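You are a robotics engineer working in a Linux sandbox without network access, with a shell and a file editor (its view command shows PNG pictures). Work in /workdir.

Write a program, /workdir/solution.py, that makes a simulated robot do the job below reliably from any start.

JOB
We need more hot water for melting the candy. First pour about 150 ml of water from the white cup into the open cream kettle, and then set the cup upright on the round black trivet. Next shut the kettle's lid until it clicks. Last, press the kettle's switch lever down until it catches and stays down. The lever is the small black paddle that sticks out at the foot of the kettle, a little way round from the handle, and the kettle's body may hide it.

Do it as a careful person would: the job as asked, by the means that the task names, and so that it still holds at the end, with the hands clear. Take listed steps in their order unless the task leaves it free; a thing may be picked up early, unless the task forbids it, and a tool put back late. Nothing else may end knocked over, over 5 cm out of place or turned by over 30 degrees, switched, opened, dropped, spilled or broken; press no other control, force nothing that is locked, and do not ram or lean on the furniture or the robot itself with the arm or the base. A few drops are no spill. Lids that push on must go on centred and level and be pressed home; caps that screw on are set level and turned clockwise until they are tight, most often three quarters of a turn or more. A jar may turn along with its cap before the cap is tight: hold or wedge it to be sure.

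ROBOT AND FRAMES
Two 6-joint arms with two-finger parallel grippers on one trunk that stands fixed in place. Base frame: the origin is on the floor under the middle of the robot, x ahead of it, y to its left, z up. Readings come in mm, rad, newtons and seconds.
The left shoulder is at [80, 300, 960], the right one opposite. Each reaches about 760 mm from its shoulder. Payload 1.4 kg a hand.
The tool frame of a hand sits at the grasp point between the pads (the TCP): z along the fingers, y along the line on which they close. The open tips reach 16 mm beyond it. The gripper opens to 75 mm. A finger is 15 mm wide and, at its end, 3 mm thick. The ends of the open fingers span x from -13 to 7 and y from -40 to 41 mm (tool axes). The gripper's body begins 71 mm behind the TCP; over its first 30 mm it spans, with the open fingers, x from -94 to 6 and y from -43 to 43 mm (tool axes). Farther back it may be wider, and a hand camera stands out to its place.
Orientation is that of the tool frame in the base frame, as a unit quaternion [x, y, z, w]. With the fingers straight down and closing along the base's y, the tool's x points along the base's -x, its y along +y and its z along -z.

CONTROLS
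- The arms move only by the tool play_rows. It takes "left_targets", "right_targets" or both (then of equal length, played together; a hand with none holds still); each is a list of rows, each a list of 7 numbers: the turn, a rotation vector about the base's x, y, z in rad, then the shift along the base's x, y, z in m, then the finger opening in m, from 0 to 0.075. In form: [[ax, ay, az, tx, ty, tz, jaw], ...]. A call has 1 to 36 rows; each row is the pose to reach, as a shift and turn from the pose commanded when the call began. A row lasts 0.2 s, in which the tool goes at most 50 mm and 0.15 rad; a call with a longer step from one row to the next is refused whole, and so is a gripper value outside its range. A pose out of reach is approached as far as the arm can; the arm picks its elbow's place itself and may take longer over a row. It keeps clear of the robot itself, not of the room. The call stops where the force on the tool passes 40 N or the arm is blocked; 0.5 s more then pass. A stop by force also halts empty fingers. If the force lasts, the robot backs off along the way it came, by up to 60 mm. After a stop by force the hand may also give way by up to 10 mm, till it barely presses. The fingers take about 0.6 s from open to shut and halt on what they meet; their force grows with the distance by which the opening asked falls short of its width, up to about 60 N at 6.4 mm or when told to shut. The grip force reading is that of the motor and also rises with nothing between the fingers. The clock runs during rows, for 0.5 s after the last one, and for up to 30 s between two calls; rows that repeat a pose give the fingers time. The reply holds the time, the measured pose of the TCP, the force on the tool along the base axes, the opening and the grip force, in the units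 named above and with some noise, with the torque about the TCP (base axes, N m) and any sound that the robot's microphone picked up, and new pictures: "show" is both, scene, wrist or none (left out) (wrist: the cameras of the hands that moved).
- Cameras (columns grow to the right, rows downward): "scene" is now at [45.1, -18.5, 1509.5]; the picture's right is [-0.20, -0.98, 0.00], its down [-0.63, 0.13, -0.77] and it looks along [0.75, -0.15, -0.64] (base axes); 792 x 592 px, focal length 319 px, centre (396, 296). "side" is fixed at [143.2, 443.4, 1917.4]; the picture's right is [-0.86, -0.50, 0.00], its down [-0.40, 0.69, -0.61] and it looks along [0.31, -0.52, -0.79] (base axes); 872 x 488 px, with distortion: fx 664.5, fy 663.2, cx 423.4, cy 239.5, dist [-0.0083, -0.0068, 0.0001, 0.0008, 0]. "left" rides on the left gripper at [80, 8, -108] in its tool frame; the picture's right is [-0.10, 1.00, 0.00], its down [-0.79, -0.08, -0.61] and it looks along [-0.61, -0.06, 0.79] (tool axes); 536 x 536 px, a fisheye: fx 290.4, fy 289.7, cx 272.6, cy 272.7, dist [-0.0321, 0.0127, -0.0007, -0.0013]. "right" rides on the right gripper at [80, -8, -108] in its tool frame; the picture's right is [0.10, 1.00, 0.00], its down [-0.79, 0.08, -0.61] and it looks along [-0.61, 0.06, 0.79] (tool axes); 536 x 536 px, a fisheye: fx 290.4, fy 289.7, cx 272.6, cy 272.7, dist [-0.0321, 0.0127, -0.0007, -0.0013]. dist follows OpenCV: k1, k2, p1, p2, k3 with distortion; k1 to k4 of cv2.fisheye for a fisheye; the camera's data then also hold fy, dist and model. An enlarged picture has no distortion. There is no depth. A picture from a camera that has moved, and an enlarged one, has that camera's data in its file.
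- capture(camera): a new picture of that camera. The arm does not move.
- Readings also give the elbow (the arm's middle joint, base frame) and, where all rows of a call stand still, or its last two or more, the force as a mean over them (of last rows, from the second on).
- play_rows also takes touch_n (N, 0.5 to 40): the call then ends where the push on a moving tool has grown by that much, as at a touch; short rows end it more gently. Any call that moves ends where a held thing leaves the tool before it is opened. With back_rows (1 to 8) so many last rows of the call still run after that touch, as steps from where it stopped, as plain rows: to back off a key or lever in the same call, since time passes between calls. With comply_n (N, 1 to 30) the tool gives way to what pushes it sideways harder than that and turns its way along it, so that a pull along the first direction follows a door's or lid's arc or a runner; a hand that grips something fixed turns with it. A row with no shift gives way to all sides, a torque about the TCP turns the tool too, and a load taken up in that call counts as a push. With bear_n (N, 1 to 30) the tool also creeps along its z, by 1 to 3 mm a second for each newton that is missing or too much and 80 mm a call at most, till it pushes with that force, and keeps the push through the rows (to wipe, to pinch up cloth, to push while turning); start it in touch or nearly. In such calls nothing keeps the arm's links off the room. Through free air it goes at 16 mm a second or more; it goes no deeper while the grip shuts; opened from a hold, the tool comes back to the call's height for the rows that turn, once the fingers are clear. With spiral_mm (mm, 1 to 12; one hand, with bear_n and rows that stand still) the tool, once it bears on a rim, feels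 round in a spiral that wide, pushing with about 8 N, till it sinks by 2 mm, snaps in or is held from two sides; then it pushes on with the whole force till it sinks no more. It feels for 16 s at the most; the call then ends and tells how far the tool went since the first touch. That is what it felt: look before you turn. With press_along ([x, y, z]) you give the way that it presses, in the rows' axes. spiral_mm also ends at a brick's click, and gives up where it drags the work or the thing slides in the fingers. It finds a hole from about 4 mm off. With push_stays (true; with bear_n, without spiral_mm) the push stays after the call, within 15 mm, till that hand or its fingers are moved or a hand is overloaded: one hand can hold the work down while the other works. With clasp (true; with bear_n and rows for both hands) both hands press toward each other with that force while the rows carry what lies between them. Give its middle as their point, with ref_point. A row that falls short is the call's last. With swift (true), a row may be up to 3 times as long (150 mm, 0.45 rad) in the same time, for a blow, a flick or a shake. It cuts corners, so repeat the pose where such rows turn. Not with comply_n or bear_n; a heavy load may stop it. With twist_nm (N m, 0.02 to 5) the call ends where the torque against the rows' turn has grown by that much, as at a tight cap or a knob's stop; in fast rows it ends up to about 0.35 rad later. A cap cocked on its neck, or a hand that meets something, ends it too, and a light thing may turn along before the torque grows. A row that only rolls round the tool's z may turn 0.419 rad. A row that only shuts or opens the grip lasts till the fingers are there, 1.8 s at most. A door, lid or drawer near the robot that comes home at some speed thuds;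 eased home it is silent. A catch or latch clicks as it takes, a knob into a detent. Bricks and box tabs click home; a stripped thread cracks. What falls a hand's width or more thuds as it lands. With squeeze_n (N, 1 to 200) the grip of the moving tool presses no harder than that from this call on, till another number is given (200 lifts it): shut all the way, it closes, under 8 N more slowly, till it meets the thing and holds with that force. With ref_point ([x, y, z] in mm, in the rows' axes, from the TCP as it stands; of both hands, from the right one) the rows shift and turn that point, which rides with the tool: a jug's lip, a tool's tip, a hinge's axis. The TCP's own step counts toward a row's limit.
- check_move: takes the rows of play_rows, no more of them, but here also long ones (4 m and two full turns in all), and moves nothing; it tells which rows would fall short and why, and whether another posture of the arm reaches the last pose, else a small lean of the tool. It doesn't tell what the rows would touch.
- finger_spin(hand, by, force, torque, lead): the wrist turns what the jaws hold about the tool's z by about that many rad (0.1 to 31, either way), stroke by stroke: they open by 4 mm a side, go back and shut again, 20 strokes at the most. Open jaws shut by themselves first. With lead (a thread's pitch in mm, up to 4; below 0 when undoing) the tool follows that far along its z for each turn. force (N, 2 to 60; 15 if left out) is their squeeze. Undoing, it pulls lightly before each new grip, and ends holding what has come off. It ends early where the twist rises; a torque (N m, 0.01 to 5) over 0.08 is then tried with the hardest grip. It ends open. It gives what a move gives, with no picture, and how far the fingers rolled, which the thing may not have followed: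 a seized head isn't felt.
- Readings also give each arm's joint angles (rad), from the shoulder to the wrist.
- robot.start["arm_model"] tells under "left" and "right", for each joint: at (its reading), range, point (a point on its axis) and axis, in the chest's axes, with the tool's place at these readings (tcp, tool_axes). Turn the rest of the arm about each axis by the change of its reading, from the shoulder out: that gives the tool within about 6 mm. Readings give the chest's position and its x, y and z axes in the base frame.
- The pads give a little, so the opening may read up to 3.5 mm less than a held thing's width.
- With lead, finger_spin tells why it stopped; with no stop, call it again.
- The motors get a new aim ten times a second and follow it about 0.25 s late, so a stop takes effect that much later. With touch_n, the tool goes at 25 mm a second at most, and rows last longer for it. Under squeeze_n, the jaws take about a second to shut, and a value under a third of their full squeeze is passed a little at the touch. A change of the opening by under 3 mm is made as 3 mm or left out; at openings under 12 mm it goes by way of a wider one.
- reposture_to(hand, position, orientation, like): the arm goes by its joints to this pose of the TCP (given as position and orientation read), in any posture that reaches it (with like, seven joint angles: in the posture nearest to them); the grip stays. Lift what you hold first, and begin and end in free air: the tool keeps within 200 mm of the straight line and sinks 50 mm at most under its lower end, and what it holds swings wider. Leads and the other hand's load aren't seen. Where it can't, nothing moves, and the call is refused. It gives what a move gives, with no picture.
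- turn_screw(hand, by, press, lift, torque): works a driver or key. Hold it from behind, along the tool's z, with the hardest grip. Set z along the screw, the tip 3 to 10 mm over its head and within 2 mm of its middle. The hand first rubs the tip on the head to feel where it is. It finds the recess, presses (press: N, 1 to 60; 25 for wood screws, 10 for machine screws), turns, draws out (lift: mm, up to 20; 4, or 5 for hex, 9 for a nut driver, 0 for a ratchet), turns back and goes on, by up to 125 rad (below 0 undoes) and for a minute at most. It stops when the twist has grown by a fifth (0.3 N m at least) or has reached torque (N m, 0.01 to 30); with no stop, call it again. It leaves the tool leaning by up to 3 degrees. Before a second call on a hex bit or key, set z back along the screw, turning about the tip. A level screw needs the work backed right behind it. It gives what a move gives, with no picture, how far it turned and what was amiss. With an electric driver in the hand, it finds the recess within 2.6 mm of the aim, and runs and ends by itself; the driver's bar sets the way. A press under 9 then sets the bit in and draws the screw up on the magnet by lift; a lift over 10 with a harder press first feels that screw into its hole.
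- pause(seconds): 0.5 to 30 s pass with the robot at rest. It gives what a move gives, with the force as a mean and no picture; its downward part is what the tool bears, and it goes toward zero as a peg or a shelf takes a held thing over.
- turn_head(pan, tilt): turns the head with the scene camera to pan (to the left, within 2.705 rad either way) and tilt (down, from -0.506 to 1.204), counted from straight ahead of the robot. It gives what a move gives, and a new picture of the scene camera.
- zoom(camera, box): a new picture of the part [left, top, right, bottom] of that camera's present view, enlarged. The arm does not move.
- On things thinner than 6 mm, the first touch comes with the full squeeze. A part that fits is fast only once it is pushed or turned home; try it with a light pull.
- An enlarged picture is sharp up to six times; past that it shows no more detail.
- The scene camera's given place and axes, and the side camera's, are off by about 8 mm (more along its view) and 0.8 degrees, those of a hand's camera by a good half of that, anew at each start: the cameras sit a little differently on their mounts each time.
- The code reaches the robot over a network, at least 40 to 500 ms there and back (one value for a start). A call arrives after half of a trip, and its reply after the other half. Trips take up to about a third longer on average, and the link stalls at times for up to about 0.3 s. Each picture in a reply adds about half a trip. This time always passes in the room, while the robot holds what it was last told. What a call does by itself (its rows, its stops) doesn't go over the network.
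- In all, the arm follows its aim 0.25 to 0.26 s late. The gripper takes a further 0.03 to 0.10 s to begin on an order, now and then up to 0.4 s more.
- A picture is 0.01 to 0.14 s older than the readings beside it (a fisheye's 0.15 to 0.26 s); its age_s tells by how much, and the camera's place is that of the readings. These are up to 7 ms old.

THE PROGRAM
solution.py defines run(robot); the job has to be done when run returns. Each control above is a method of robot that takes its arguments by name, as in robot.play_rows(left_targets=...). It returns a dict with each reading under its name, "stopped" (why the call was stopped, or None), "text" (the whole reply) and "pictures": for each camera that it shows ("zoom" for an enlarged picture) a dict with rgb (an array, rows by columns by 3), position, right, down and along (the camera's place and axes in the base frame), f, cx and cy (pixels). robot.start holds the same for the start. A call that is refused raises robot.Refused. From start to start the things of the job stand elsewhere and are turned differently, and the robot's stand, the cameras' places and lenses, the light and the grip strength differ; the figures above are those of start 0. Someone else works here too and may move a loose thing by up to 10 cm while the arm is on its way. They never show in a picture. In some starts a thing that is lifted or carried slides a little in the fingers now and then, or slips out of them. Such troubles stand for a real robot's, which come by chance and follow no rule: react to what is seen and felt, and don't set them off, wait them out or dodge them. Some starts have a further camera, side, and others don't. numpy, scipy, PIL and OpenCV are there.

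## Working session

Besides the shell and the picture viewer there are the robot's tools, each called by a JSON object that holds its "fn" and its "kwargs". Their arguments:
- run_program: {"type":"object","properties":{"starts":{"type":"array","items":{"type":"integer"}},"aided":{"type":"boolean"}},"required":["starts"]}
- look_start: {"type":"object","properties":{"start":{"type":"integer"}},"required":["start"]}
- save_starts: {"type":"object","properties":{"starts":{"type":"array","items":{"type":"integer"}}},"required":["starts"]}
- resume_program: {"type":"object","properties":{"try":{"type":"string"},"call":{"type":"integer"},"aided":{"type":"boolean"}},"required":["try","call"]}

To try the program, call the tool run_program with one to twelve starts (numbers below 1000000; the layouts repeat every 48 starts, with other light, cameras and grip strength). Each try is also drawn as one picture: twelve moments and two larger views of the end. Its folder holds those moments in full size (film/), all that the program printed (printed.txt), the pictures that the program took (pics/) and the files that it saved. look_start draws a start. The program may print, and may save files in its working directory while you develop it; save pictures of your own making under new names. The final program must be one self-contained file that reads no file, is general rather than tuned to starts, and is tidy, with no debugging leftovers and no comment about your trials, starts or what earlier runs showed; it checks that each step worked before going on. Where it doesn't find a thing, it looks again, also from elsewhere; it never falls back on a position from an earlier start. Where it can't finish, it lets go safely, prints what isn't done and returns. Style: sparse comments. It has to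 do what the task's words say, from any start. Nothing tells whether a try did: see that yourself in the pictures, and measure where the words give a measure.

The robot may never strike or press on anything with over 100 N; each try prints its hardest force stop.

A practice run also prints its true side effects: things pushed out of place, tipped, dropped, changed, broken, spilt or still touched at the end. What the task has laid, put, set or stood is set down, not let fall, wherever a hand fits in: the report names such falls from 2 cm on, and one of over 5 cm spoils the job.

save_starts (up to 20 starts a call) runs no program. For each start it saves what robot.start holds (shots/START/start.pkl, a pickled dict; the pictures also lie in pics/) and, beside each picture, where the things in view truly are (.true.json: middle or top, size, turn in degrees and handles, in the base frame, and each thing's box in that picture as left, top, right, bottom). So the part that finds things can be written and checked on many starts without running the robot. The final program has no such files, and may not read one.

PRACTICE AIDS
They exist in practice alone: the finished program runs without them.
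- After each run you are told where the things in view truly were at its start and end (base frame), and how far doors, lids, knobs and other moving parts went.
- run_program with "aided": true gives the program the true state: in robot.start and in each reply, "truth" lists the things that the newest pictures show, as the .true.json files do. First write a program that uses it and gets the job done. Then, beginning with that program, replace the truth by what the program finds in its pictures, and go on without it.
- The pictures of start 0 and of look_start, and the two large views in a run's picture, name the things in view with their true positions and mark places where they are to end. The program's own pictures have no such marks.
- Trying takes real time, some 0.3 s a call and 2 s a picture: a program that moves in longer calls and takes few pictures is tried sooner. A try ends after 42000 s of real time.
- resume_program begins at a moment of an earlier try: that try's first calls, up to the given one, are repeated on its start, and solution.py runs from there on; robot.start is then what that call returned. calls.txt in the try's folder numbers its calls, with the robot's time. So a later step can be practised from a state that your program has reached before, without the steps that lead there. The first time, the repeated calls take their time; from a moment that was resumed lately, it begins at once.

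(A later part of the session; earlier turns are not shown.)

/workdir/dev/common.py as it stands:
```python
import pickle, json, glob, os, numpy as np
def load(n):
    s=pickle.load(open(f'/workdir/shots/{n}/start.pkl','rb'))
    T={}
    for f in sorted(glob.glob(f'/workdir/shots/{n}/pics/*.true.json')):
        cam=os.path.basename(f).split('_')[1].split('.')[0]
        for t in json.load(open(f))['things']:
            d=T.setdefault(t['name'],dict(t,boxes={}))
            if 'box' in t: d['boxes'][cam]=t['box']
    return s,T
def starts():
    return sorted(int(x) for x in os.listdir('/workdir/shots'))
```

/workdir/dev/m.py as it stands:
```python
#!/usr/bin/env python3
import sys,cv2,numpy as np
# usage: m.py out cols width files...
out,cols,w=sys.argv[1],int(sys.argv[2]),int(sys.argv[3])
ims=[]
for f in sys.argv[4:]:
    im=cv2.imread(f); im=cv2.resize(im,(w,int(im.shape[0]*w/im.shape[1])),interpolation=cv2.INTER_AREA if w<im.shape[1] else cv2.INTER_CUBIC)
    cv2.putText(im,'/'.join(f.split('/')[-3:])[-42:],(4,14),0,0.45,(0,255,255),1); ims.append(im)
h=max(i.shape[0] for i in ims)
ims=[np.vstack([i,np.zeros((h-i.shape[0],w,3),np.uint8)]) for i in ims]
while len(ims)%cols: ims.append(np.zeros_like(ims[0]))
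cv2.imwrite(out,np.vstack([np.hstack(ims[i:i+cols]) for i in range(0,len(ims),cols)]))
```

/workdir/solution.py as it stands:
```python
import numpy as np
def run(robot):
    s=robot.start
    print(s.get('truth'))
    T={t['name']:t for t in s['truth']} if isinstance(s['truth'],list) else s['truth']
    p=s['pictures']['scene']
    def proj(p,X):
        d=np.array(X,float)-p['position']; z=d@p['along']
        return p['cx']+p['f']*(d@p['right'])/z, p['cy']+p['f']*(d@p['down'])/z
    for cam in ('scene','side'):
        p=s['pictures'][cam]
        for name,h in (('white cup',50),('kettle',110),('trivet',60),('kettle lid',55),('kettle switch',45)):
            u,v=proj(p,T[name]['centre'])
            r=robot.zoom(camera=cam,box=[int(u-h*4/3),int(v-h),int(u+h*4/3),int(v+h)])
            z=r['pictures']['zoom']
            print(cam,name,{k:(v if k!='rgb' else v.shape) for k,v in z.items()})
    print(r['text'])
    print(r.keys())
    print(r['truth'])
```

View /workdir/v/a.png

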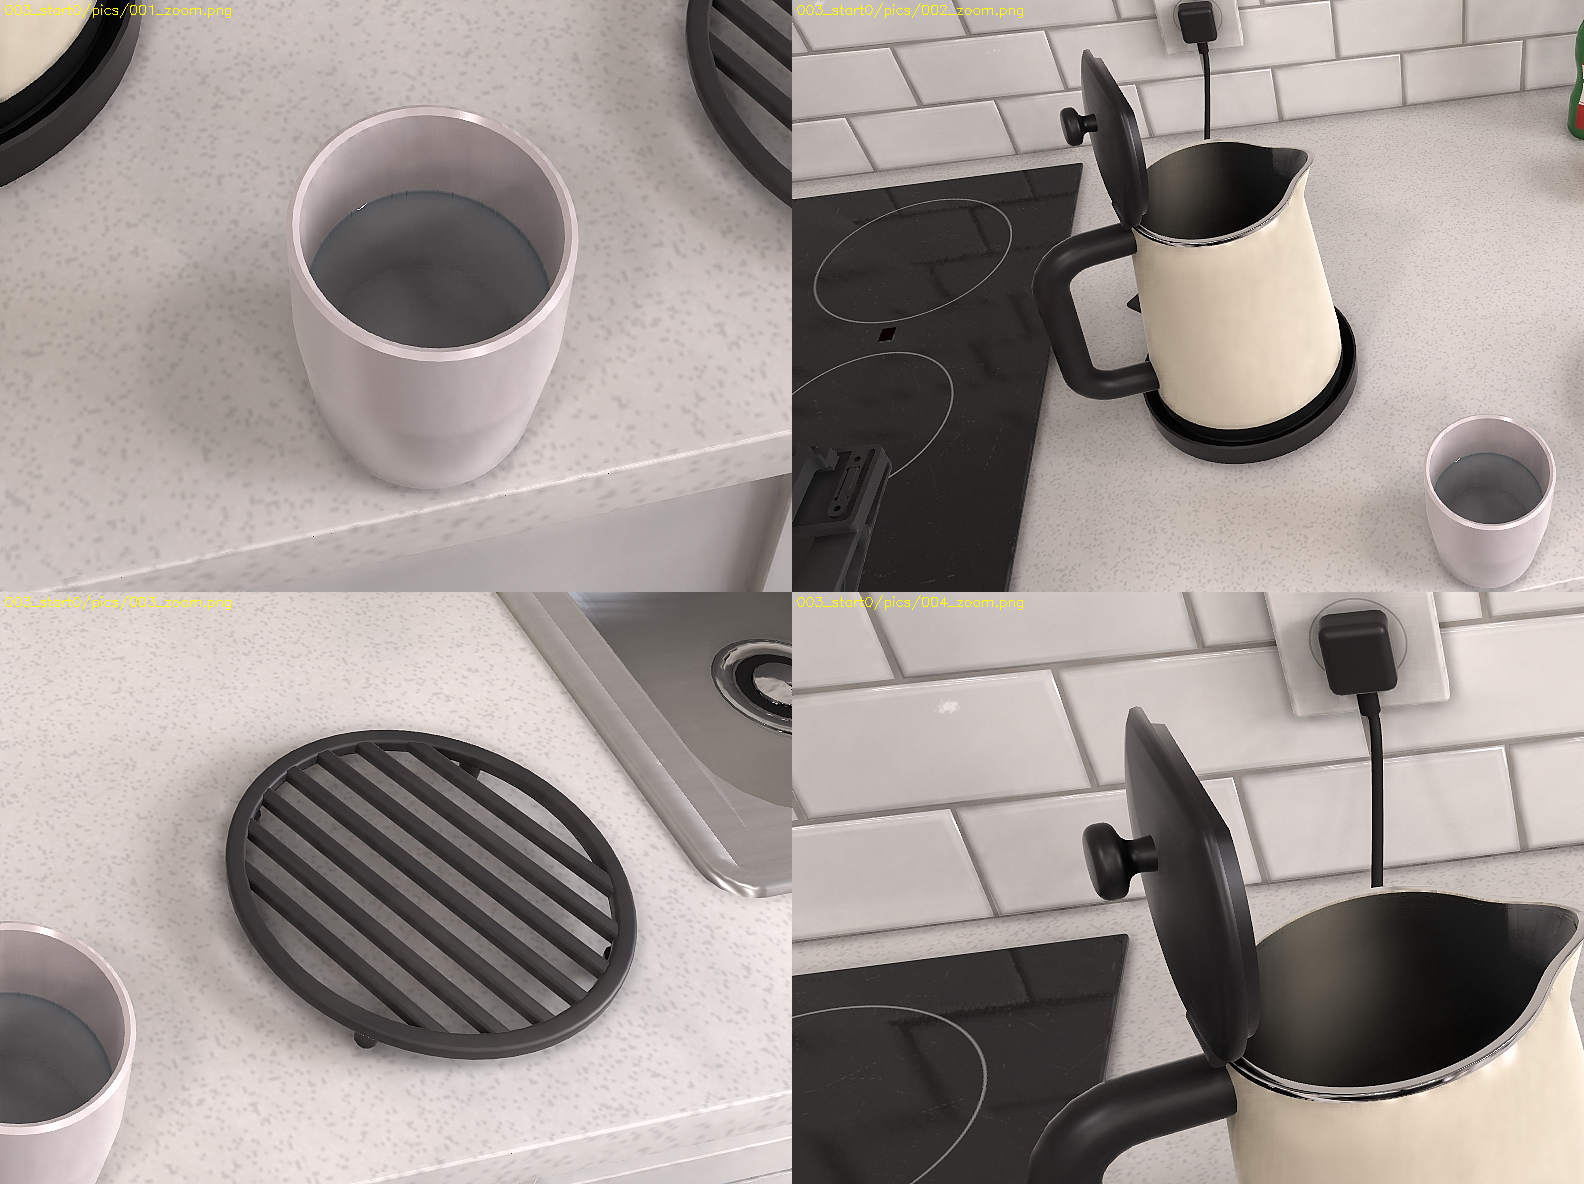

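View /workdir/v/b.png

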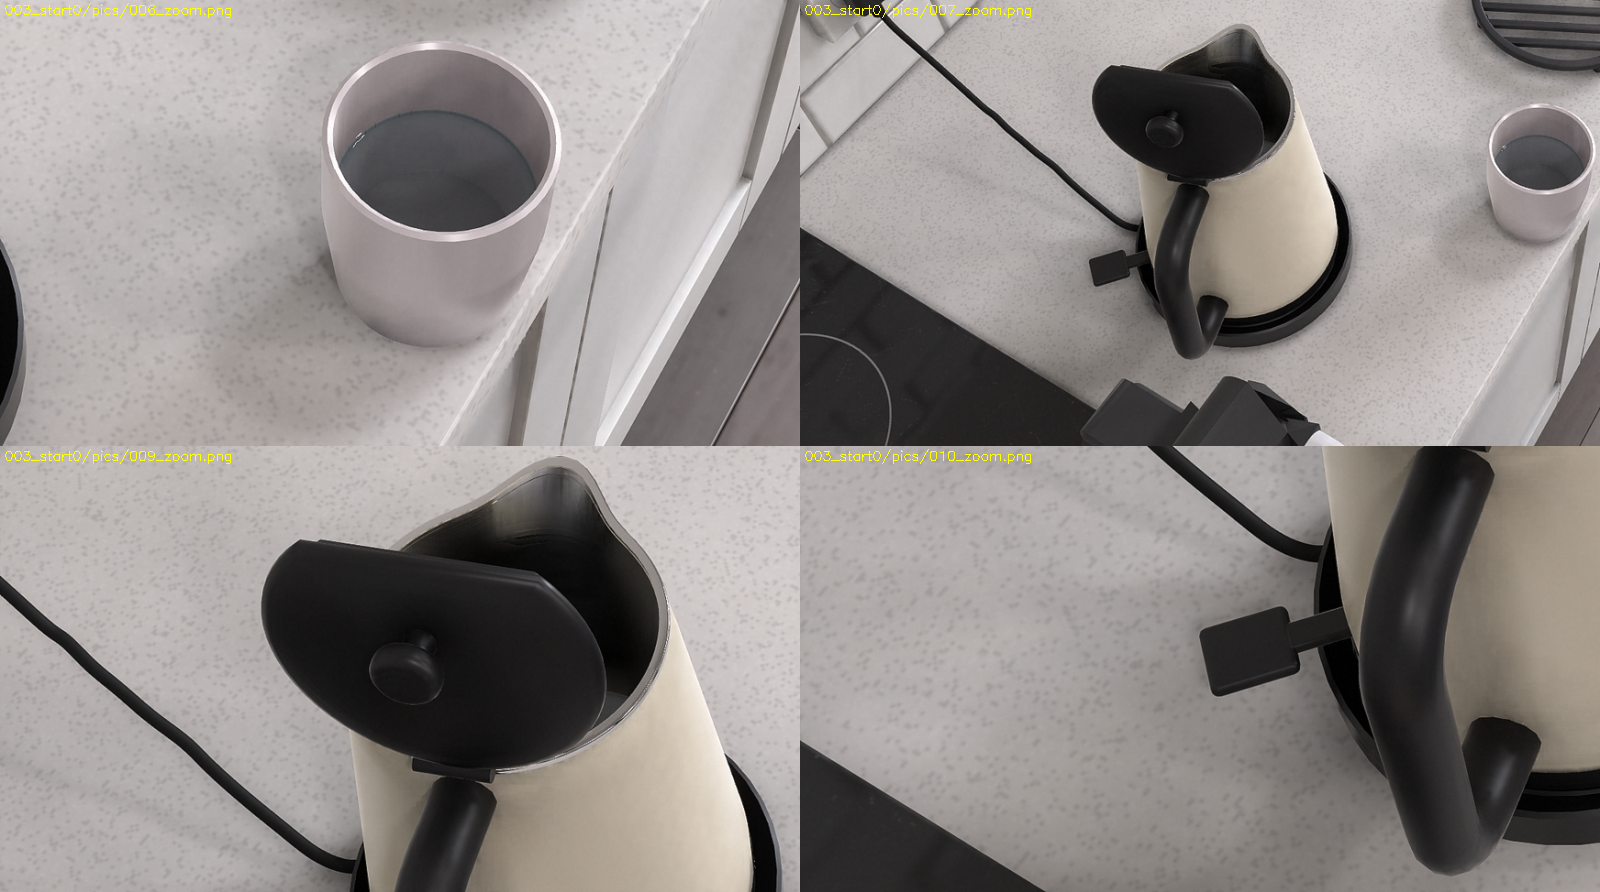

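```bash
cd /workdir; cat > dev/lib0.py <<'E'
import numpy as np, cv2, pickle
from scipy.spatial.transform import Rotation as Rot
UP=np.array([0,0,1.])
def unit(v): 
    v=np.asarray(v,float); return v/np.linalg.norm(v,axis=-1,keepdims=True)
def rot(axis,deg): return Rot.from_rotvec(unit(axis)*np.radians(deg)).as_matrix()
def heading(deg): return np.array([np.cos(np.radians(deg)),np.sin(np.radians(deg)),0.])
def tool_axes(head,dip,roll=0):
    """fingers point along heading `head`, dipped by `dip`; camera beneath at roll 0"""
    R=np.array([[0,0,1],[0,1,0],[-1,0,0.]])
    return rot(UP,head)@rot([0,1,0],dip)@R@rot(UP,roll)
def project(c,X):
    d=np.asarray(X,float)-c['position']
    x,y,z=d@c['right'],d@c['down'],d@c['along']
    if c.get('model')=='fisheye':
        r=np.hypot(x,y); th=np.arctan2(r,z); k=c['dist']
        td=th*(1+k[0]*th**2+k[1]*th**4+k[2]*th**6+k[3]*th**8)/np.maximum(r,1e-9)
        return np.stack([c['cx']+c['f']*x*td,c['cy']+c['fy']*y*td],-1)
    x,y=x/z,y/z
    if c.get('model')=='radial':
        k=c['dist'];r2=x*x+y*y;g=1+k[0]*r2+k[1]*r2*r2
        x,y=x*g+2*k[2]*x*y+k[3]*(r2+2*x*x),y*g+k[2]*(r2+2*y*y)+2*k[3]*x*y
    return np.stack([c['cx']+c['f']*x,c['cy']+c.get('fy',c['f'])*y],-1)
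class Rig:
    def __init__(s,robot):
        s.robot=robot; s.state=dict(robot.start); s.cams=dict(robot.start['pictures']); s.jaw={h:s.state.get(h+'_opening',75) for h in('left','right')}; s.log=[]
    def note(s,r):
        s.state.update(r); s.cams.update({k:v for k,v in r.get('pictures',{}).items()})
        s.log.append({k:v for k,v in r.items() if k!='pictures'}); return r
    def pose(s,h): return np.array(s.state[h+'_position'],float),Rot.from_quat(s.state[h+'_orientation']).as_matrix()
    def go(s,h,poses,jaw=None,step=30,turn=0.1,hold=0,**kw):
        if jaw is not None: s.jaw[h]=jaw
        p,R=s.pose(h); path=[]; a,A=p,R
        for b,B in poses:
            w=Rot.from_matrix(B@A.T).as_rotvec(); n=max(1,int(np.ceil(max(np.linalg.norm(b-a)/step,np.linalg.norm(w)/turn))))
            path+=[(a+(b-a)*k/n,Rot.from_rotvec(w*k/n).as_matrix()@A) for k in range(1,n+1)]; a,A=np.array(b,float),B
        path+=[path[-1]]*hold
        while path:
            part,path=path[:36],path[36:]
            rows=[[*Rot.from_matrix(B@R.T).as_rotvec(),*((b-p)/1000),s.jaw[h]/1000] for b,B in part]
            r=s.note(s.robot.play_rows(**{h+'_targets':np.array(rows).tolist()},**kw)); p,R=part[-1]
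            if r['stopped']: print('stopped',r['stopped']); break
        return r
    def err(s,h,p,R):
        a,A=s.pose(h); return np.round(a-p,1),np.round(np.degrees(Rot.from_matrix(A@R.T).as_rotvec()),1)
    def zoom(s,cam,X,half):
        c=s.cams[cam]; u,v=project(c,X); H,W=c['rgb'].shape[:2]
        h=max(half*c['f']/((X-c['position'])@c['along']),H/12); w=h*W/H
        u=np.clip(u,w,W-w); v=np.clip(v,h,H-h)
        r=s.robot.zoom(camera=cam,box=[int(u-w),int(v-h),int(u+w),int(v+h)])
        s.log.append(dict({k:v for k,v in s.state.items() if k!='pictures'},zoom=cam,truth=r.get('truth')))
        if r.get('truth'): s.truth={t['name']:t for t in r['truth']}
        return r['pictures']['zoom']
    def save(s): pickle.dump(s.log,open('log.pkl','wb'))
E
cat > dev/e1.py <<'E'
def run(robot):
    g=Rig(robot); h='right'
    p,R=g.pose(h)
    g.go(h,[(p+[0,0,80],R)])
    g.note(robot.turn_head(pan=-0.5,tilt=0.6))
    P=np.array([480.,-260,1250])
    for i,(hd,dip,roll,jaw) in enumerate([(55,0,58,0),(55,0,-32,0),(55,0,-32,75),(55,0,-110,30)]):
        R=tool_axes(hd,dip,roll)
        for k in range(3):
            r=g.go(h,[(P,R)],jaw=jaw,hold=2); print(i,k,*g.err(h,P,R),r[h+'_ft_force'],r[h+'_joint angles'])
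        g.zoom('scene',P-R[:,2]*70,110); g.zoom('scene',P-R[:,2]*25,50); g.zoom('side',P-R[:,2]*90,130); g.note(robot.capture(camera='right'))
    g.save()
    print(r['text'][:900])
E
cat dev/lib0.py dev/e1.py > solution.py
```

```text
(no output)
```

{"fn": "run_program", "kwargs": {"starts": [0]}}

```text
start 0: the program ran to its end; ended at 35 s after 30 calls; force stops 0; side effects: none; picture: runs/004_start0/film.png
truly, at the start (base frame, mm): white cup middle [369.0, -110.0, 958.0], turned -11.0 degrees; kettle middle [550.0, 80.0, 1024.0], turned 110.0 degrees; trivet middle [451.0, -326.0, 919.0], turned -154.0 degrees; kettle lid middle [542.0, 100.0, 1182.0], turned to 82.0 degrees (shut 0.0, open 82.0); kettle switch middle [633.0, 135.0, 948.0], turned to 0.0 degrees (shut 0.0, open 14.0); hob four zone key middle [422.0, 393.0, 916.0], slid to -0.0 (shut 0.0, open 2.0); hob three zone key middle [422.0, 433.0, 916.0], slid to -0.0 (shut 0.0, open 2.0); oven temperature dial middle [315.0, 353.0, 816.0], turned to -0.0 degrees (shut 0.0, open 260.0); hob two zone key middle [422.0, 473.0, 916.0], slid to -0.0 (shut 0.0, open 2.0); hob one zone key middle [422.0, 513.0, 916.0], slid to -0.0 (shut 0.0, open 2.0); hob plus key middle [422.0, 573.0, 916.0], slid to -0.0 (shut 0.0, open 2.0); hob minus key middle [422.0, 613.0, 916.0], slid to -0.0 (shut 0.0, open 2.0); kettle base middle [561.0, 50.0, 921.0], turned -71.0 degrees; hob power key middle [422.0, 653.0, 916.0], slid to -0.0 (shut 0.0, open 2.0); oven mode dial middle [315.0, 693.0, 816.0], turned to -0.0 degrees (shut 0.0, open 270.0)
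truly, at the end (base frame, mm): white cup middle [369.0, -110.0, 958.0], turned -11.0 degrees; kettle middle [550.0, 80.0, 1024.0], turned 110.0 degrees; trivet middle [451.0, -326.0, 919.0], turned -154.0 degrees; kettle lid middle [542.0, 100.0, 1182.0], turned to 82.0 degrees (shut 0.0, open 82.0); kettle switch middle [633.0, 135.0, 948.0], turned to 0.0 degrees (shut 0.0, open 14.0); hob three zone key middle [422.0, 433.0, 916.0], slid to -0.0 (shut 0.0, open 2.0); oven temperature dial middle [315.0, 353.0, 816.0], turned to -0.0 degrees (shut 0.0, open 260.0); hob two zone key middle [422.0, 473.0, 916.0], slid to -0.0 (shut 0.0, open 2.0); hob one zone key middle [422.0, 513.0, 916.0], slid to -0.0 (shut 0.0, open 2.0); hob plus key middle [422.0, 573.0, 916.0], slid to -0.0 (shut 0.0, open 2.0); hob minus key middle [422.0, 613.0, 916.0], slid to -0.0 (shut 0.0, open 2.0); kettle base middle [561.0, 50.0, 921.0], turned -71.0 degrees; hob power key middle [422.0, 653.0, 916.0], slid to -0.0 (shut 0.0, open 2.0); sponge middle [740.0, -370.0, 926.0]; oven mode dial middle [315.0, 693.0, 816.0], turned to -0.0 degrees (shut 0.0, open 270.0)
truly, parts that move: kettle lid turns from 0 (shut) to 82 (open) degrees: 82 at the start, 82 to 82 on the way, 82 at the end; kettle switch turns from 0 (shut) to 14 (open) degrees: 0 at the start, 0 to 0 on the way, 0 at the end; hob four zone key slides from 0 (shut) to 2 (open) mm: -0 at the start, -0 to -0 on the way, -0 at the end; hob three zone key slides from 0 (shut) to 2 (open) mm: -0 at the start, -0 to -0 on the way, -0 at the end; oven temperature dial turns from 0 (shut) to 260 (open) degrees: -0 at the start, -0 to -0 on the way, -0 at the end; hob two zone key slides from 0 (shut) to 2 (open) mm: -0 at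 the start, -0 to -0 on the way, -0 at the end; hob one zone key slides from 0 (shut) to 2 (open) mm: -0 at the start, -0 to -0 on the way, -0 at the end; hob plus key slides from 0 (shut) to 2 (open) mm: -0 at the start, -0 to -0 on the way, -0 at the end
0 0 [-242.7 -200.8 -216.1] [-74.8  49.7   2.1] [0.2, -1.2, 0.0] [-0.63, 0.024, 0.0, 1.587, 1.531, 1.569, -0.625]
0 1 [-241.6 -199.2 -215.9] [-74.5  49.5   2.1] [-2.2, 0.7, -2.4] [-0.628, 0.024, 0.0, 1.585, 1.532, 1.56, -0.625]
0 2 [-240.1 -197.8 -215.5] [-73.9  48.8   1.9] [-1.4, 1.1, -2.1] [-0.628, 0.024, 0.0, 1.581, 1.534, 1.546, -0.625]
1 0 [ 1.  -1.4  7. ] [ 0.4 -0.8 -0.4] [0.7, -1.9, 1.6] [-0.267, -0.079, 0.0, 1.625, -0.012, 0.349, -0.532]
1 1 [ 0.2  0.7 -1.3] [-0.2  0.1  0.4] [-1.4, 0.3, -0.8] [-0.264, -0.077, 0.0, 1.632, 0.024, 0.342, -0.567]
1 2 [ 0.3  0.5 -1. ] [-0.   0.2  0.2] [-1.0, -0.6, -0.6] [-0.264, -0.077, 0.0, 1.632, 0.021, 0.342, -0.562]
2 0 [ 0.4  0.  -0.8] [0.  0.2 0.1] [-0.4, 0.4, 0.8] [-0.265, -0.077, 0.0, 1.632, 0.023, 0.342, -0.56]
2 1 [ 1.2 -0.1 -0.9] [-0.   0.2 -0.1] [1.2, -1.6, 1.1] [-0.264, -0.079, 0.0, 1.634, 0.021, 0.349, -0.559]
2 2 [ 1.5 -0.1 -2.9] [ 0.5  0.2 -0.1] [0.5, -1.0, 0.6] [-0.264, -0.08, 0.0, 1.649, -0.009, 0.349, -0.541]
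3 0 [-1.1  0.8  1.2] [-0.1  0.1  0.2] [1.2, -1.1, 0.4] [-0.243, -0.18, 0.0, 1.92, -0.159, 0.367, -1.929]
3 1 [-1.   0.3  1.1] [-0.2  0.1  0. ] [1.2, -0.4, 0.7] [-0.244, -0.18, 0.0, 1.92, -0.159, 0.367, -1.93]
3 2 [-1.1  0.   2.3] [-0.1 -0.8 -0.1] [1.2, -0.9, 2.1] [-0.244, -0.18, 0.0, 1.934, -0.202, 0.367, -1.915]
clock: 32.5
left_position: [305.9, 300.0, 1033.2]
left_orientation: [0.004, 1.0, 0.003, 0.002]
left_ft_force: [0.9, -0.1, -0.6]
left_mean force: [-0.03, -0.04, -0.11]
left_torque: [0.0, -0.03, 0.0]
left_opening: 75.0
left_grasp_force: 0.0
left_joint angles: [0.005, 0.084, 0.0, 1.525, 1.529, 1.578, -0.005]
left_elbow: [102.1, 300.1, 1222.8]
right_position: [478.9, -260.0, 1252.3]
right_orientation: [0.699, -0.088, 0.332, -0.627]
right_ft_force: [1.2, -0.9, 2.1]
right_mean force: [0.88, -0.06, 2.63]
right_torque: [0.01, 0.02, 0.02]
right_opening: 30.1
right_grasp_force: 0.0
right_joint angles: [-0.244, -0.18, 0.0, 1.934, -0.202, 0.367, -1.915]
right_elbow: [34.0, -292.9, 1220.0]
right joints allow a turn about the tool's z of: [3.84, 0.0]
chest position: [0.1, 0.0, 960.1]
chest axes: [[1.0, 0.0, 0.0], [0.0, 1.0, 0.0], [0.0, 0.0, 1.0]]
head pan, tilt: [-0.501, 0.602]
```

```bash
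cd /workdir; cat runs/004_start0/calls.txt | head -14; python3 -c "
import pickle
L=pickle.load(open('runs/004_start0/log.pkl','rb'))
for r in L[:10]:
    print([l for l in r['text'].split('\n') if not l.startswith(('left','chest','right_t','right_el','right_gr'))]);print()
"; ls runs/004_start0/pics/*png
```

```text
1 1.0 s play_rows
2 2.5 s turn_head
3 4.3 s play_rows
4 5.3 s play_rows
5 6.4 s play_rows
6 6.7 s zoom
7 7.3 s zoom
8 7.8 s zoom
9 8.3 s capture
10 14.0 s play_rows
11 15.4 s play_rows
12 16.9 s play_rows
13 17.2 s zoom
14 17.8 s zoom
['clock: 1.0', 'right_position: [236.0, -461.7, 1034.2]', 'right_orientation: [0.003, 1.0, -0.002, -0.002]', 'right_ft_force: [-0.6, 0.3, -0.9]', 'right_opening: 75.0', 'right_joint angles: [-0.632, 0.024, 0.0, 1.587, 1.532, 1.576, -0.627]', 'right hand out of reach, approached as far as the arm can: row 1 (row 1: joint 4 at its end (1 is at the shoulder); short by 26.0 mm and 0.0 rad)', "right joints allow a turn about the tool's z of: [2.443, -1.047]", 'head pan, tilt: [-0.199, 0.7]']

['clock: 2.5', 'right_position: [236.0, -461.7, 1034.2]', 'right_orientation: [0.003, 1.0, -0.002, -0.002]', 'right_ft_force: [-0.3, 1.3, -1.8]', 'right_opening: 75.0', 'right_joint angles: [-0.632, 0.024, 0.0, 1.587, 1.532, 1.576, -0.627]', 'head pan, tilt: [-0.501, 0.602]']

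['clock: 4.3', 'right_position: [237.3, -460.8, 1033.9]', 'right_orientation: [0.002, 1.0, 0.001, 0.001]', 'right_ft_force: [0.2, -1.2, 0.0]', 'right_opening: 0.0', 'right_joint angles: [-0.63, 0.024, 0.0, 1.587, 1.531, 1.569, -0.625]', 'right hand out of reach, approached as far as the arm can: row 1 (row 1: joint 4 at its end (1 is at the shoulder); short by 21.0 mm and 0.087 rad)', "right joints allow a turn about the tool's z of: [2.443, -1.047]", 'head pan, tilt: [-0.501, 0.602]']

['clock: 5.3', 'right_position: [238.4, -459.2, 1034.1]', 'right_orientation: [0.002, 1.0, 0.004, 0.003]', 'right_ft_force: [-2.2, 0.7, -2.4]', 'right_opening: 0.0', 'right_joint angles: [-0.628, 0.024, 0.0, 1.585, 1.532, 1.56, -0.625]', 'right hand out of reach, approached as far as the arm can: row 1 (row 1: joint 4 at its end (1 is at the shoulder); short by 22.0 mm and 0.087 rad)', "right joints allow a turn about the tool's z of: [2.443, -1.047]", 'head pan, tilt: [-0.501, 0.602]']

['clock: 6.4', 'right_position: [239.9, -457.8, 1034.5]', 'right_orientation: [0.002, 1.0, 0.009, 0.009]', 'right_ft_force: [-1.4, 1.1, -2.1]', 'right_opening: 0.0', 'right_joint angles: [-0.628, 0.024, 0.0, 1.581, 1.534, 1.546, -0.625]', 'right hand out of reach, approached as far as the arm can: row 1 (row 1: joint 4 at its end (1 is at the shoulder); short by 21.0 mm and 0.087 rad)', "right joints allow a turn about the tool's z of: [2.618, -1.047]", 'head pan, tilt: [-0.501, 0.602]']

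['clock: 6.4', 'right_position: [239.9, -457.8, 1034.5]', 'right_orientation: [0.002, 1.0, 0.009, 0.009]', 'right_ft_force: [-1.4, 1.1, -2.1]', 'right_opening: 0.0', 'right_joint angles: [-0.628, 0.024, 0.0, 1.581, 1.534, 1.546, -0.625]', 'right hand out of reach, approached as far as the arm can: row 1 (row 1: joint 4 at its end (1 is at the shoulder); short by 21.0 mm and 0.087 rad)', "right joints allow a turn about the tool's z of: [2.618, -1.047]", 'head pan, tilt: [-0.501, 0.602]']

['clock: 6.4', 'right_position: [239.9, -457.8, 1034.5]', 'right_orientation: [0.002, 1.0, 0.009, 0.009]', 'right_ft_force: [-1.4, 1.1, -2.1]', 'right_opening: 0.0', 'right_joint angles: [-0.628, 0.024, 0.0, 1.581, 1.534, 1.546, -0.625]', 'right hand out of reach, approached as far as the arm can: row 1 (row 1: joint 4 at its end (1 is at the shoulder); short by 21.0 mm and 0.087 rad)', "right joints allow a turn about the tool's z of: [2.618, -1.047]", 'head pan, tilt: [-0.501, 0.602]']

['clock: 6.4', 'right_position: [239.9, -457.8, 1034.5]', 'right_orientation: [0.002, 1.0, 0.009, 0.009]', 'right_ft_force: [-1.4, 1.1, -2.1]', 'right_opening: 0.0', 'right_joint angles: [-0.628, 0.024, 0.0, 1.581, 1.534, 1.546, -0.625]', 'right hand out of reach, approached as far as the arm can: row 1 (row 1: joint 4 at its end (1 is at the shoulder); short by 21.0 mm and 0.087 rad)', "right joints allow a turn about the tool's z of: [2.618, -1.047]", 'head pan, tilt: [-0.501, 0.602]']

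['taken']

['clock: 14.0', 'right_position: [481.0, -261.4, 1257.0]', 'right_orientation: [-0.484, 0.509, 0.137, 0.699]', 'right_ft_force: [0.7, -1.9, 1.6]', 'right_mean force: [-0.29, -0.78, 2.13]', 'right_opening: 0.0', 'right_joint angles: [-0.267, -0.079, 0.0, 1.625, -0.012, 0.349, -0.532]', "right joints allow a turn about the tool's z of: [2.618, -1.396]", 'head pan, tilt: [-0.501, 0.602]']

runs/004_start0/pics/000_left.png
runs/004_start0/pics/000_right.png
runs/004_start0/pics/000_scene.png
runs/004_start0/pics/000_side.png
runs/004_start0/pics/002_scene.png
runs/004_start0/pics/006_zoom.png
runs/004_start0/pics/007_zoom.png
runs/004_start0/pics/008_zoom.png
runs/004_start0/pics/010_right.png
runs/004_start0/pics/015_zoom.png
runs/004_start0/pics/016_zoom.png
runs/004_start0/pics/017_zoom.png
runs/004_start0/pics/018_right.png
runs/004_start0/pics/023_zoom.png
runs/004_start0/pics/024_zoom.png
runs/004_start0/pics/025_zoom.png
runs/004_start0/pics/026_right.png
runs/004_start0/pics/031_zoom.png
runs/004_start0/pics/032_zoom.png
runs/004_start0/pics/033_zoom.png
runs/004_start0/pics/034_right.png
```

```bash
cd /workdir; cat >> dev/common.py <<'E'
import cv2
def pic(f):
    c=json.load(open(f.replace('.png','.json')))
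    c={k:(np.array(v) if isinstance(v,list) else v) for k,v in c.items()}
    c['rgb']=cv2.imread(f)[...,::-1].copy(); return c
E
python3 - <<'E'
import sys; sys.path.insert(0,'dev')
from common import *; from lib0 import *
L=pickle.load(open('runs/004_start0/log.pkl','rb'))
Z=[r for r in L if 'zoom' in r]
fs=sorted(glob.glob('runs/004_start0/pics/*zoom.png'))
out=[]
for r,f in list(zip(Z,fs))[3:]:
    c=pic(f); im=c['rgb'][...,::-1].copy(); im=(255*(im/255.)**0.55).astype(np.uint8)
    p=np.array(r['right_position']);R=Rot.from_quat(r['right_orientation']).as_matrix()
    for i,col in enumerate([(0,0,255),(0,255,0),(255,0,0)]):
        a,b=project(c,[p,p+R[:,i]*20]).astype(int); cv2.line(im,tuple(a),tuple(b),col,1)
    cv2.imwrite('v/z'+os.path.basename(f),im)
E
dev/m.py v/a.png 3 640 v/z015* v/z023* v/z031* v/z016* v/z024* v/z032* v/z017* v/z025* v/z033*
```

```text
(no output)
```

View /workdir/v/a.png

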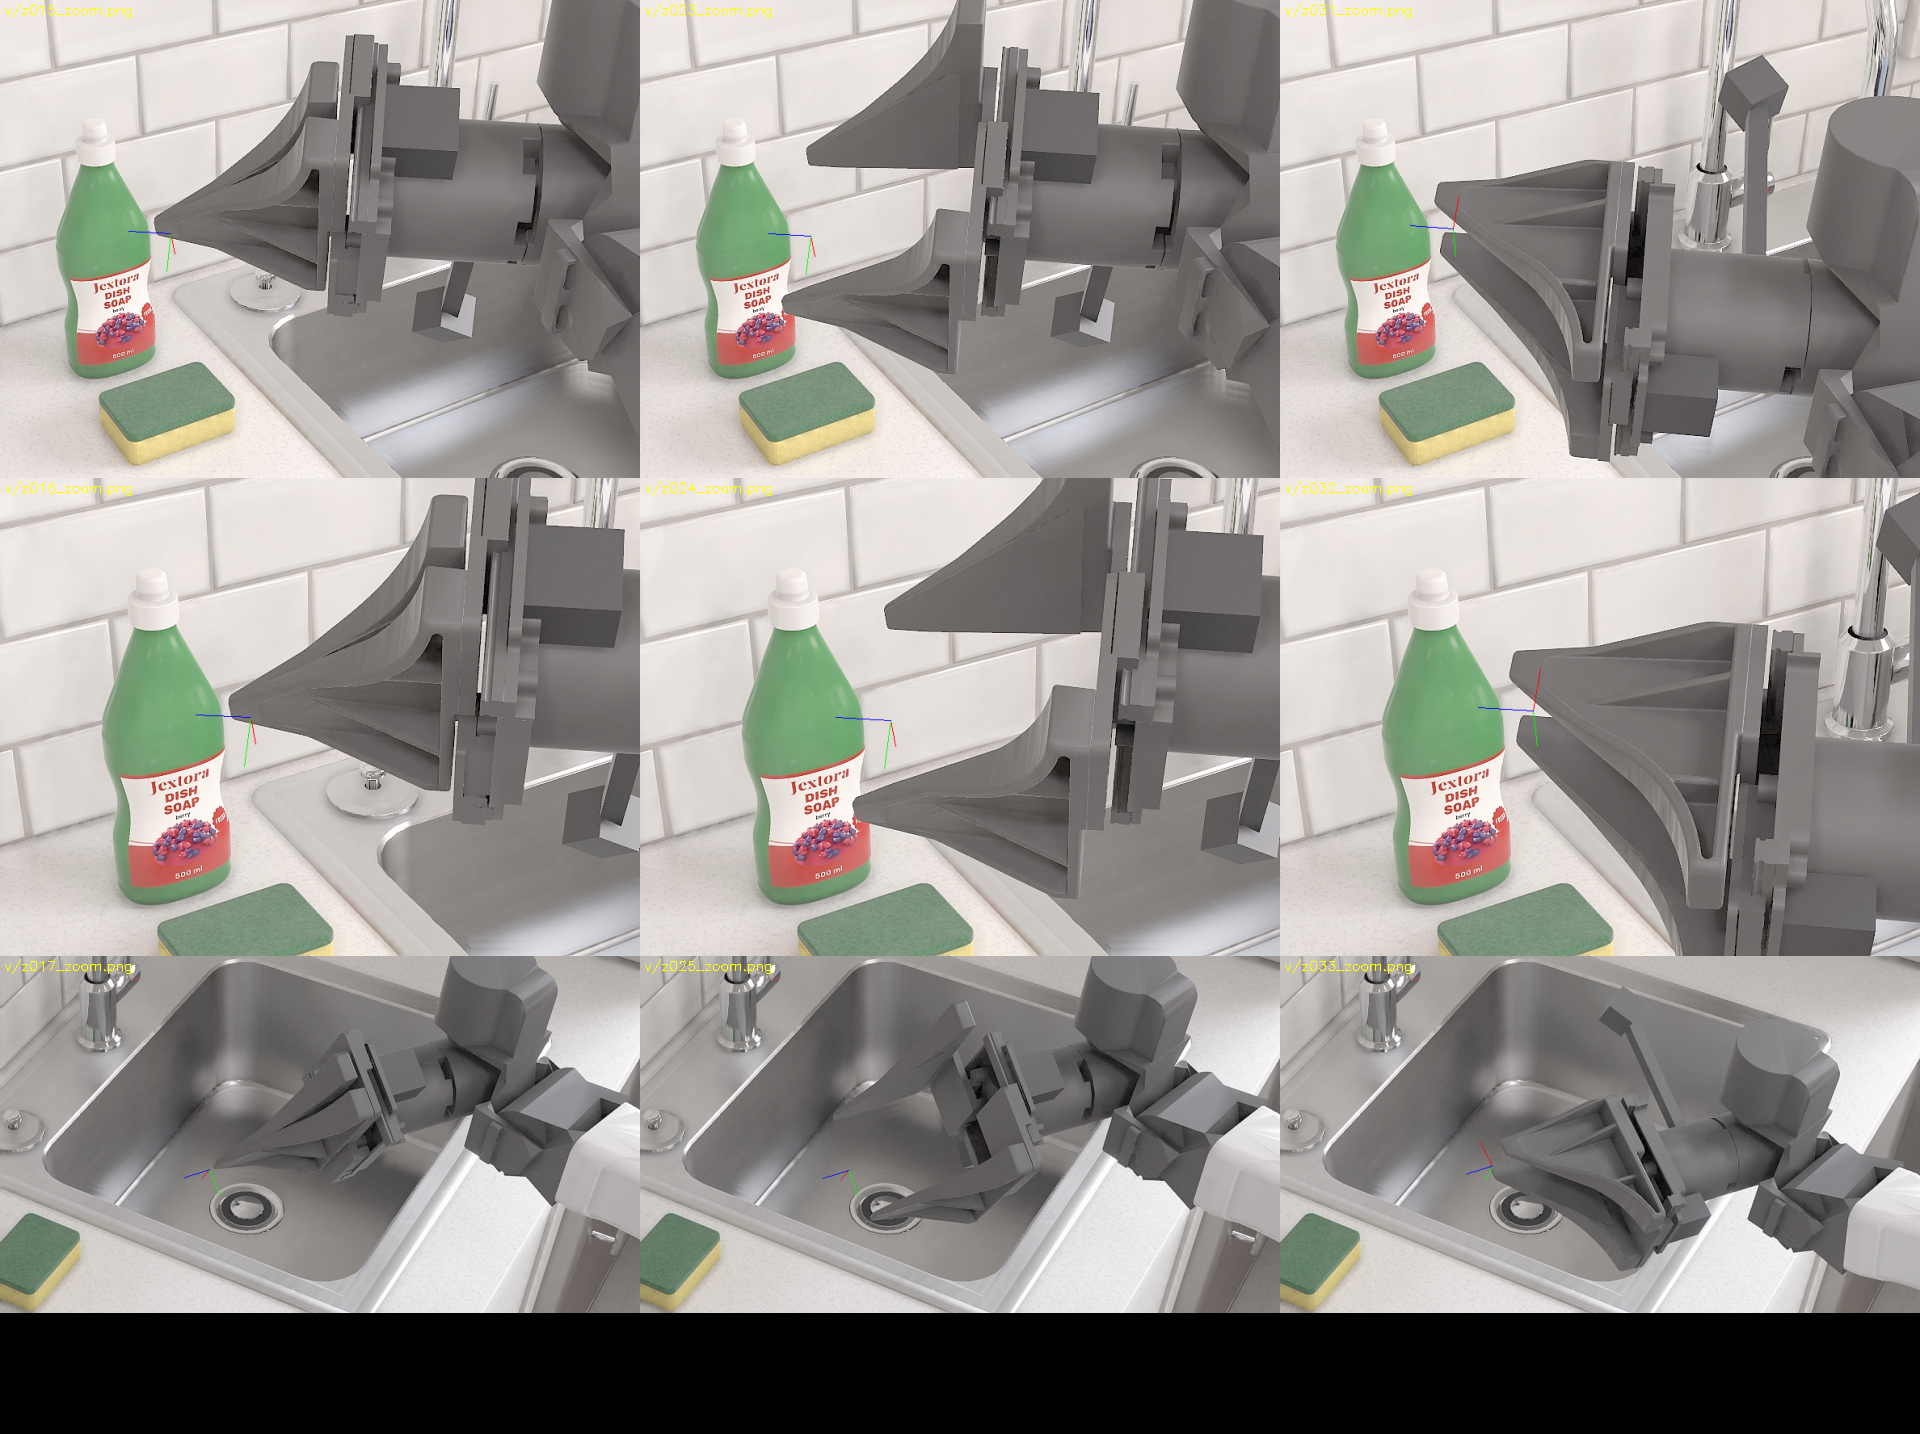

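```bash
cd /workdir; cat > dev/kin.py <<'E'
from lib0 import *
UPPER,FORE,WRIST=264.0,252.2,73.8
TOOL=np.array([43.6,0,166.3])
LO=np.array([-2.58,-1.536,0.035,-1.536,0.035,-2.059]); HI=np.array([3.02,2.059,3.054,1.536,3.107,2.059])
BEND=np.pi/2-np.arctan2(50.4,247.1)-(0.08343+1.52629)
SIDE={'left':1,'right':-1}
def ik(h,p,R):
    """vectorised; returns joints (...,6) and stretch"""
    s=SIDE[h]; p=np.asarray(p,float)
    W=p-R@TOOL-[60,300*s,960]
    a=np.arctan2(W[...,1],W[...,0]); ca,sa=np.cos(a),np.sin(a)
    z=R[...,2]; x=R[...,0]
    zr,zn,zu=z[...,0]*ca+z[...,1]*sa,-z[...,0]*sa+z[...,1]*ca,z[...,2]
    xr,xn,xu=x[...,0]*ca+x[...,1]*sa,-x[...,0]*sa+x[...,1]*ca,x[...,2]
    dip=np.arctan2(-zu,zr); sw=np.arcsin(np.clip(zn,-1,1))
    r=np.hypot(W[...,0],W[...,1])-20-WRIST*np.cos(dip); u=W[...,2]+WRIST*np.sin(dip)
    d=np.hypot(r,u)
    bend=np.arccos(np.clip((d*d-UPPER**2-FORE**2)/(2*UPPER*FORE),-1,1))
    q2=np.arctan2(r,u)-np.arctan2(FORE*np.sin(bend),UPPER+FORE*np.cos(bend))
    q3=bend-BEND; q4=dip+np.pi/2-q2-q3
    xf=xr*np.cos(dip)-xu*np.sin(dip); xd=-xr*np.sin(dip)-xu*np.cos(dip)
    roll=np.arctan2(xn*np.cos(sw)-xf*np.sin(sw),xd)
    return np.stack([-s*a,q2,q3,q4,np.pi/2+s*sw,-s*roll],-1),d
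def fk(h,q):
    s=SIDE[h]; q=np.asarray(q,float); a=-s*q[...,0]
    e=np.stack([np.cos(a),np.sin(a),0*a],-1)
    f=lambda t:e*np.sin(t)[...,None]+UP*np.cos(t)[...,None]
    S=np.array([60,300*s,960])+20*e
    E=S+UPPER*f(q[...,1]); J=E+FORE*f(q[...,1]+q[...,2]+BEND); t=q[...,1]+q[...,2]+q[...,3]; W=J+WRIST*f(t)
    R=(Rot.from_euler('ZYZ',np.stack([a,t-np.pi/2,s*(q[...,4]-np.pi/2)],-1))*Rot.from_euler('YZ',np.stack([0*a+np.pi/2,-s*q[...,5]],-1))).as_matrix()
    return W+R@TOOL,R,(S,E,J,W)
E
python3 - <<'E'
import sys; sys.path.insert(0,'dev')
from common import *; from kin import *
np.set_printoptions(precision=3,suppress=True)
L=pickle.load(open('runs/004_start0/log.pkl','rb'))
for r in [L[0],L[10],L[-2],load(33)[0],load(4)[0]]:
  for h in('left','right'):
    p=np.array(r[h+'_position']);R=Rot.from_quat(r[h+'_orientation']).as_matrix();q=np.delete(r[h+'_joint angles'],2)
    a,A,_=fk(h,q)
    print(h,ik(h,p,R)[0]-q,a-p,Rot.from_matrix(A@R.T).as_rotvec())
E
```

```text
left [-0.    -0.003  0.004 -0.001 -0.001  0.002] [0.593 0.183 0.2  ] [ 0.001  0.    -0.002]
right [-0.    -0.002  0.001 -0.     0.     0.001] [ 0.299 -0.16  -0.105] [0.001 0.    0.001]
left [-0.    -0.003  0.004 -0.001 -0.001  0.002] [0.593 0.183 0.2  ] [ 0.001  0.    -0.002]
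right [ 0.     0.001 -0.001  0.001 -0.002 -0.001] [-0.048 -0.115  0.34 ] [-0.    -0.001 -0.002]
left [-0.    -0.003  0.004 -0.001 -0.001  0.002] [0.593 0.183 0.2  ] [ 0.001  0.    -0.002]
right [-0.001  0.003 -0.003 -0.     0.     0.001] [-0.686  0.669 -0.278] [-0.     0.     0.001]
left [-0.    -0.001 -0.     0.001 -0.     0.001] [ 0.155  0.085 -0.212] [ 0.     0.001 -0.001]
right [-0.    -0.001  0.003 -0.001 -0.001 -0.   ] [ 0.23  -0.333  0.414] [-0.002  0.     0.   ]
left [ 0.    -0.001  0.003 -0.001  0.001  0.   ] [ 0.502 -0.125  0.42 ] [-0.001 -0.001  0.   ]
right [ 0.    -0.001  0.002 -0.001 -0.     0.   ] [ 0.438 -0.113  0.266] [-0.    -0.001  0.   ]
```

```bash
cd /workdir; cat > dev/e2.py <<'E'
def run(robot):
    g=Rig(robot)
    T={t['name']:t for t in robot.start['truth']}
    c=np.array(T['white cup']['centre']); k=np.array(T['kettle']['centre'])
    g.zoom('scene',c,75); g.zoom('side',c,75); g.zoom('scene',k+[0,0,40],200); g.zoom('side',k+[0,0,40],190)
    g.save()
E
cat dev/lib0.py dev/e2.py > solution.py
```

```text
(no output)
```

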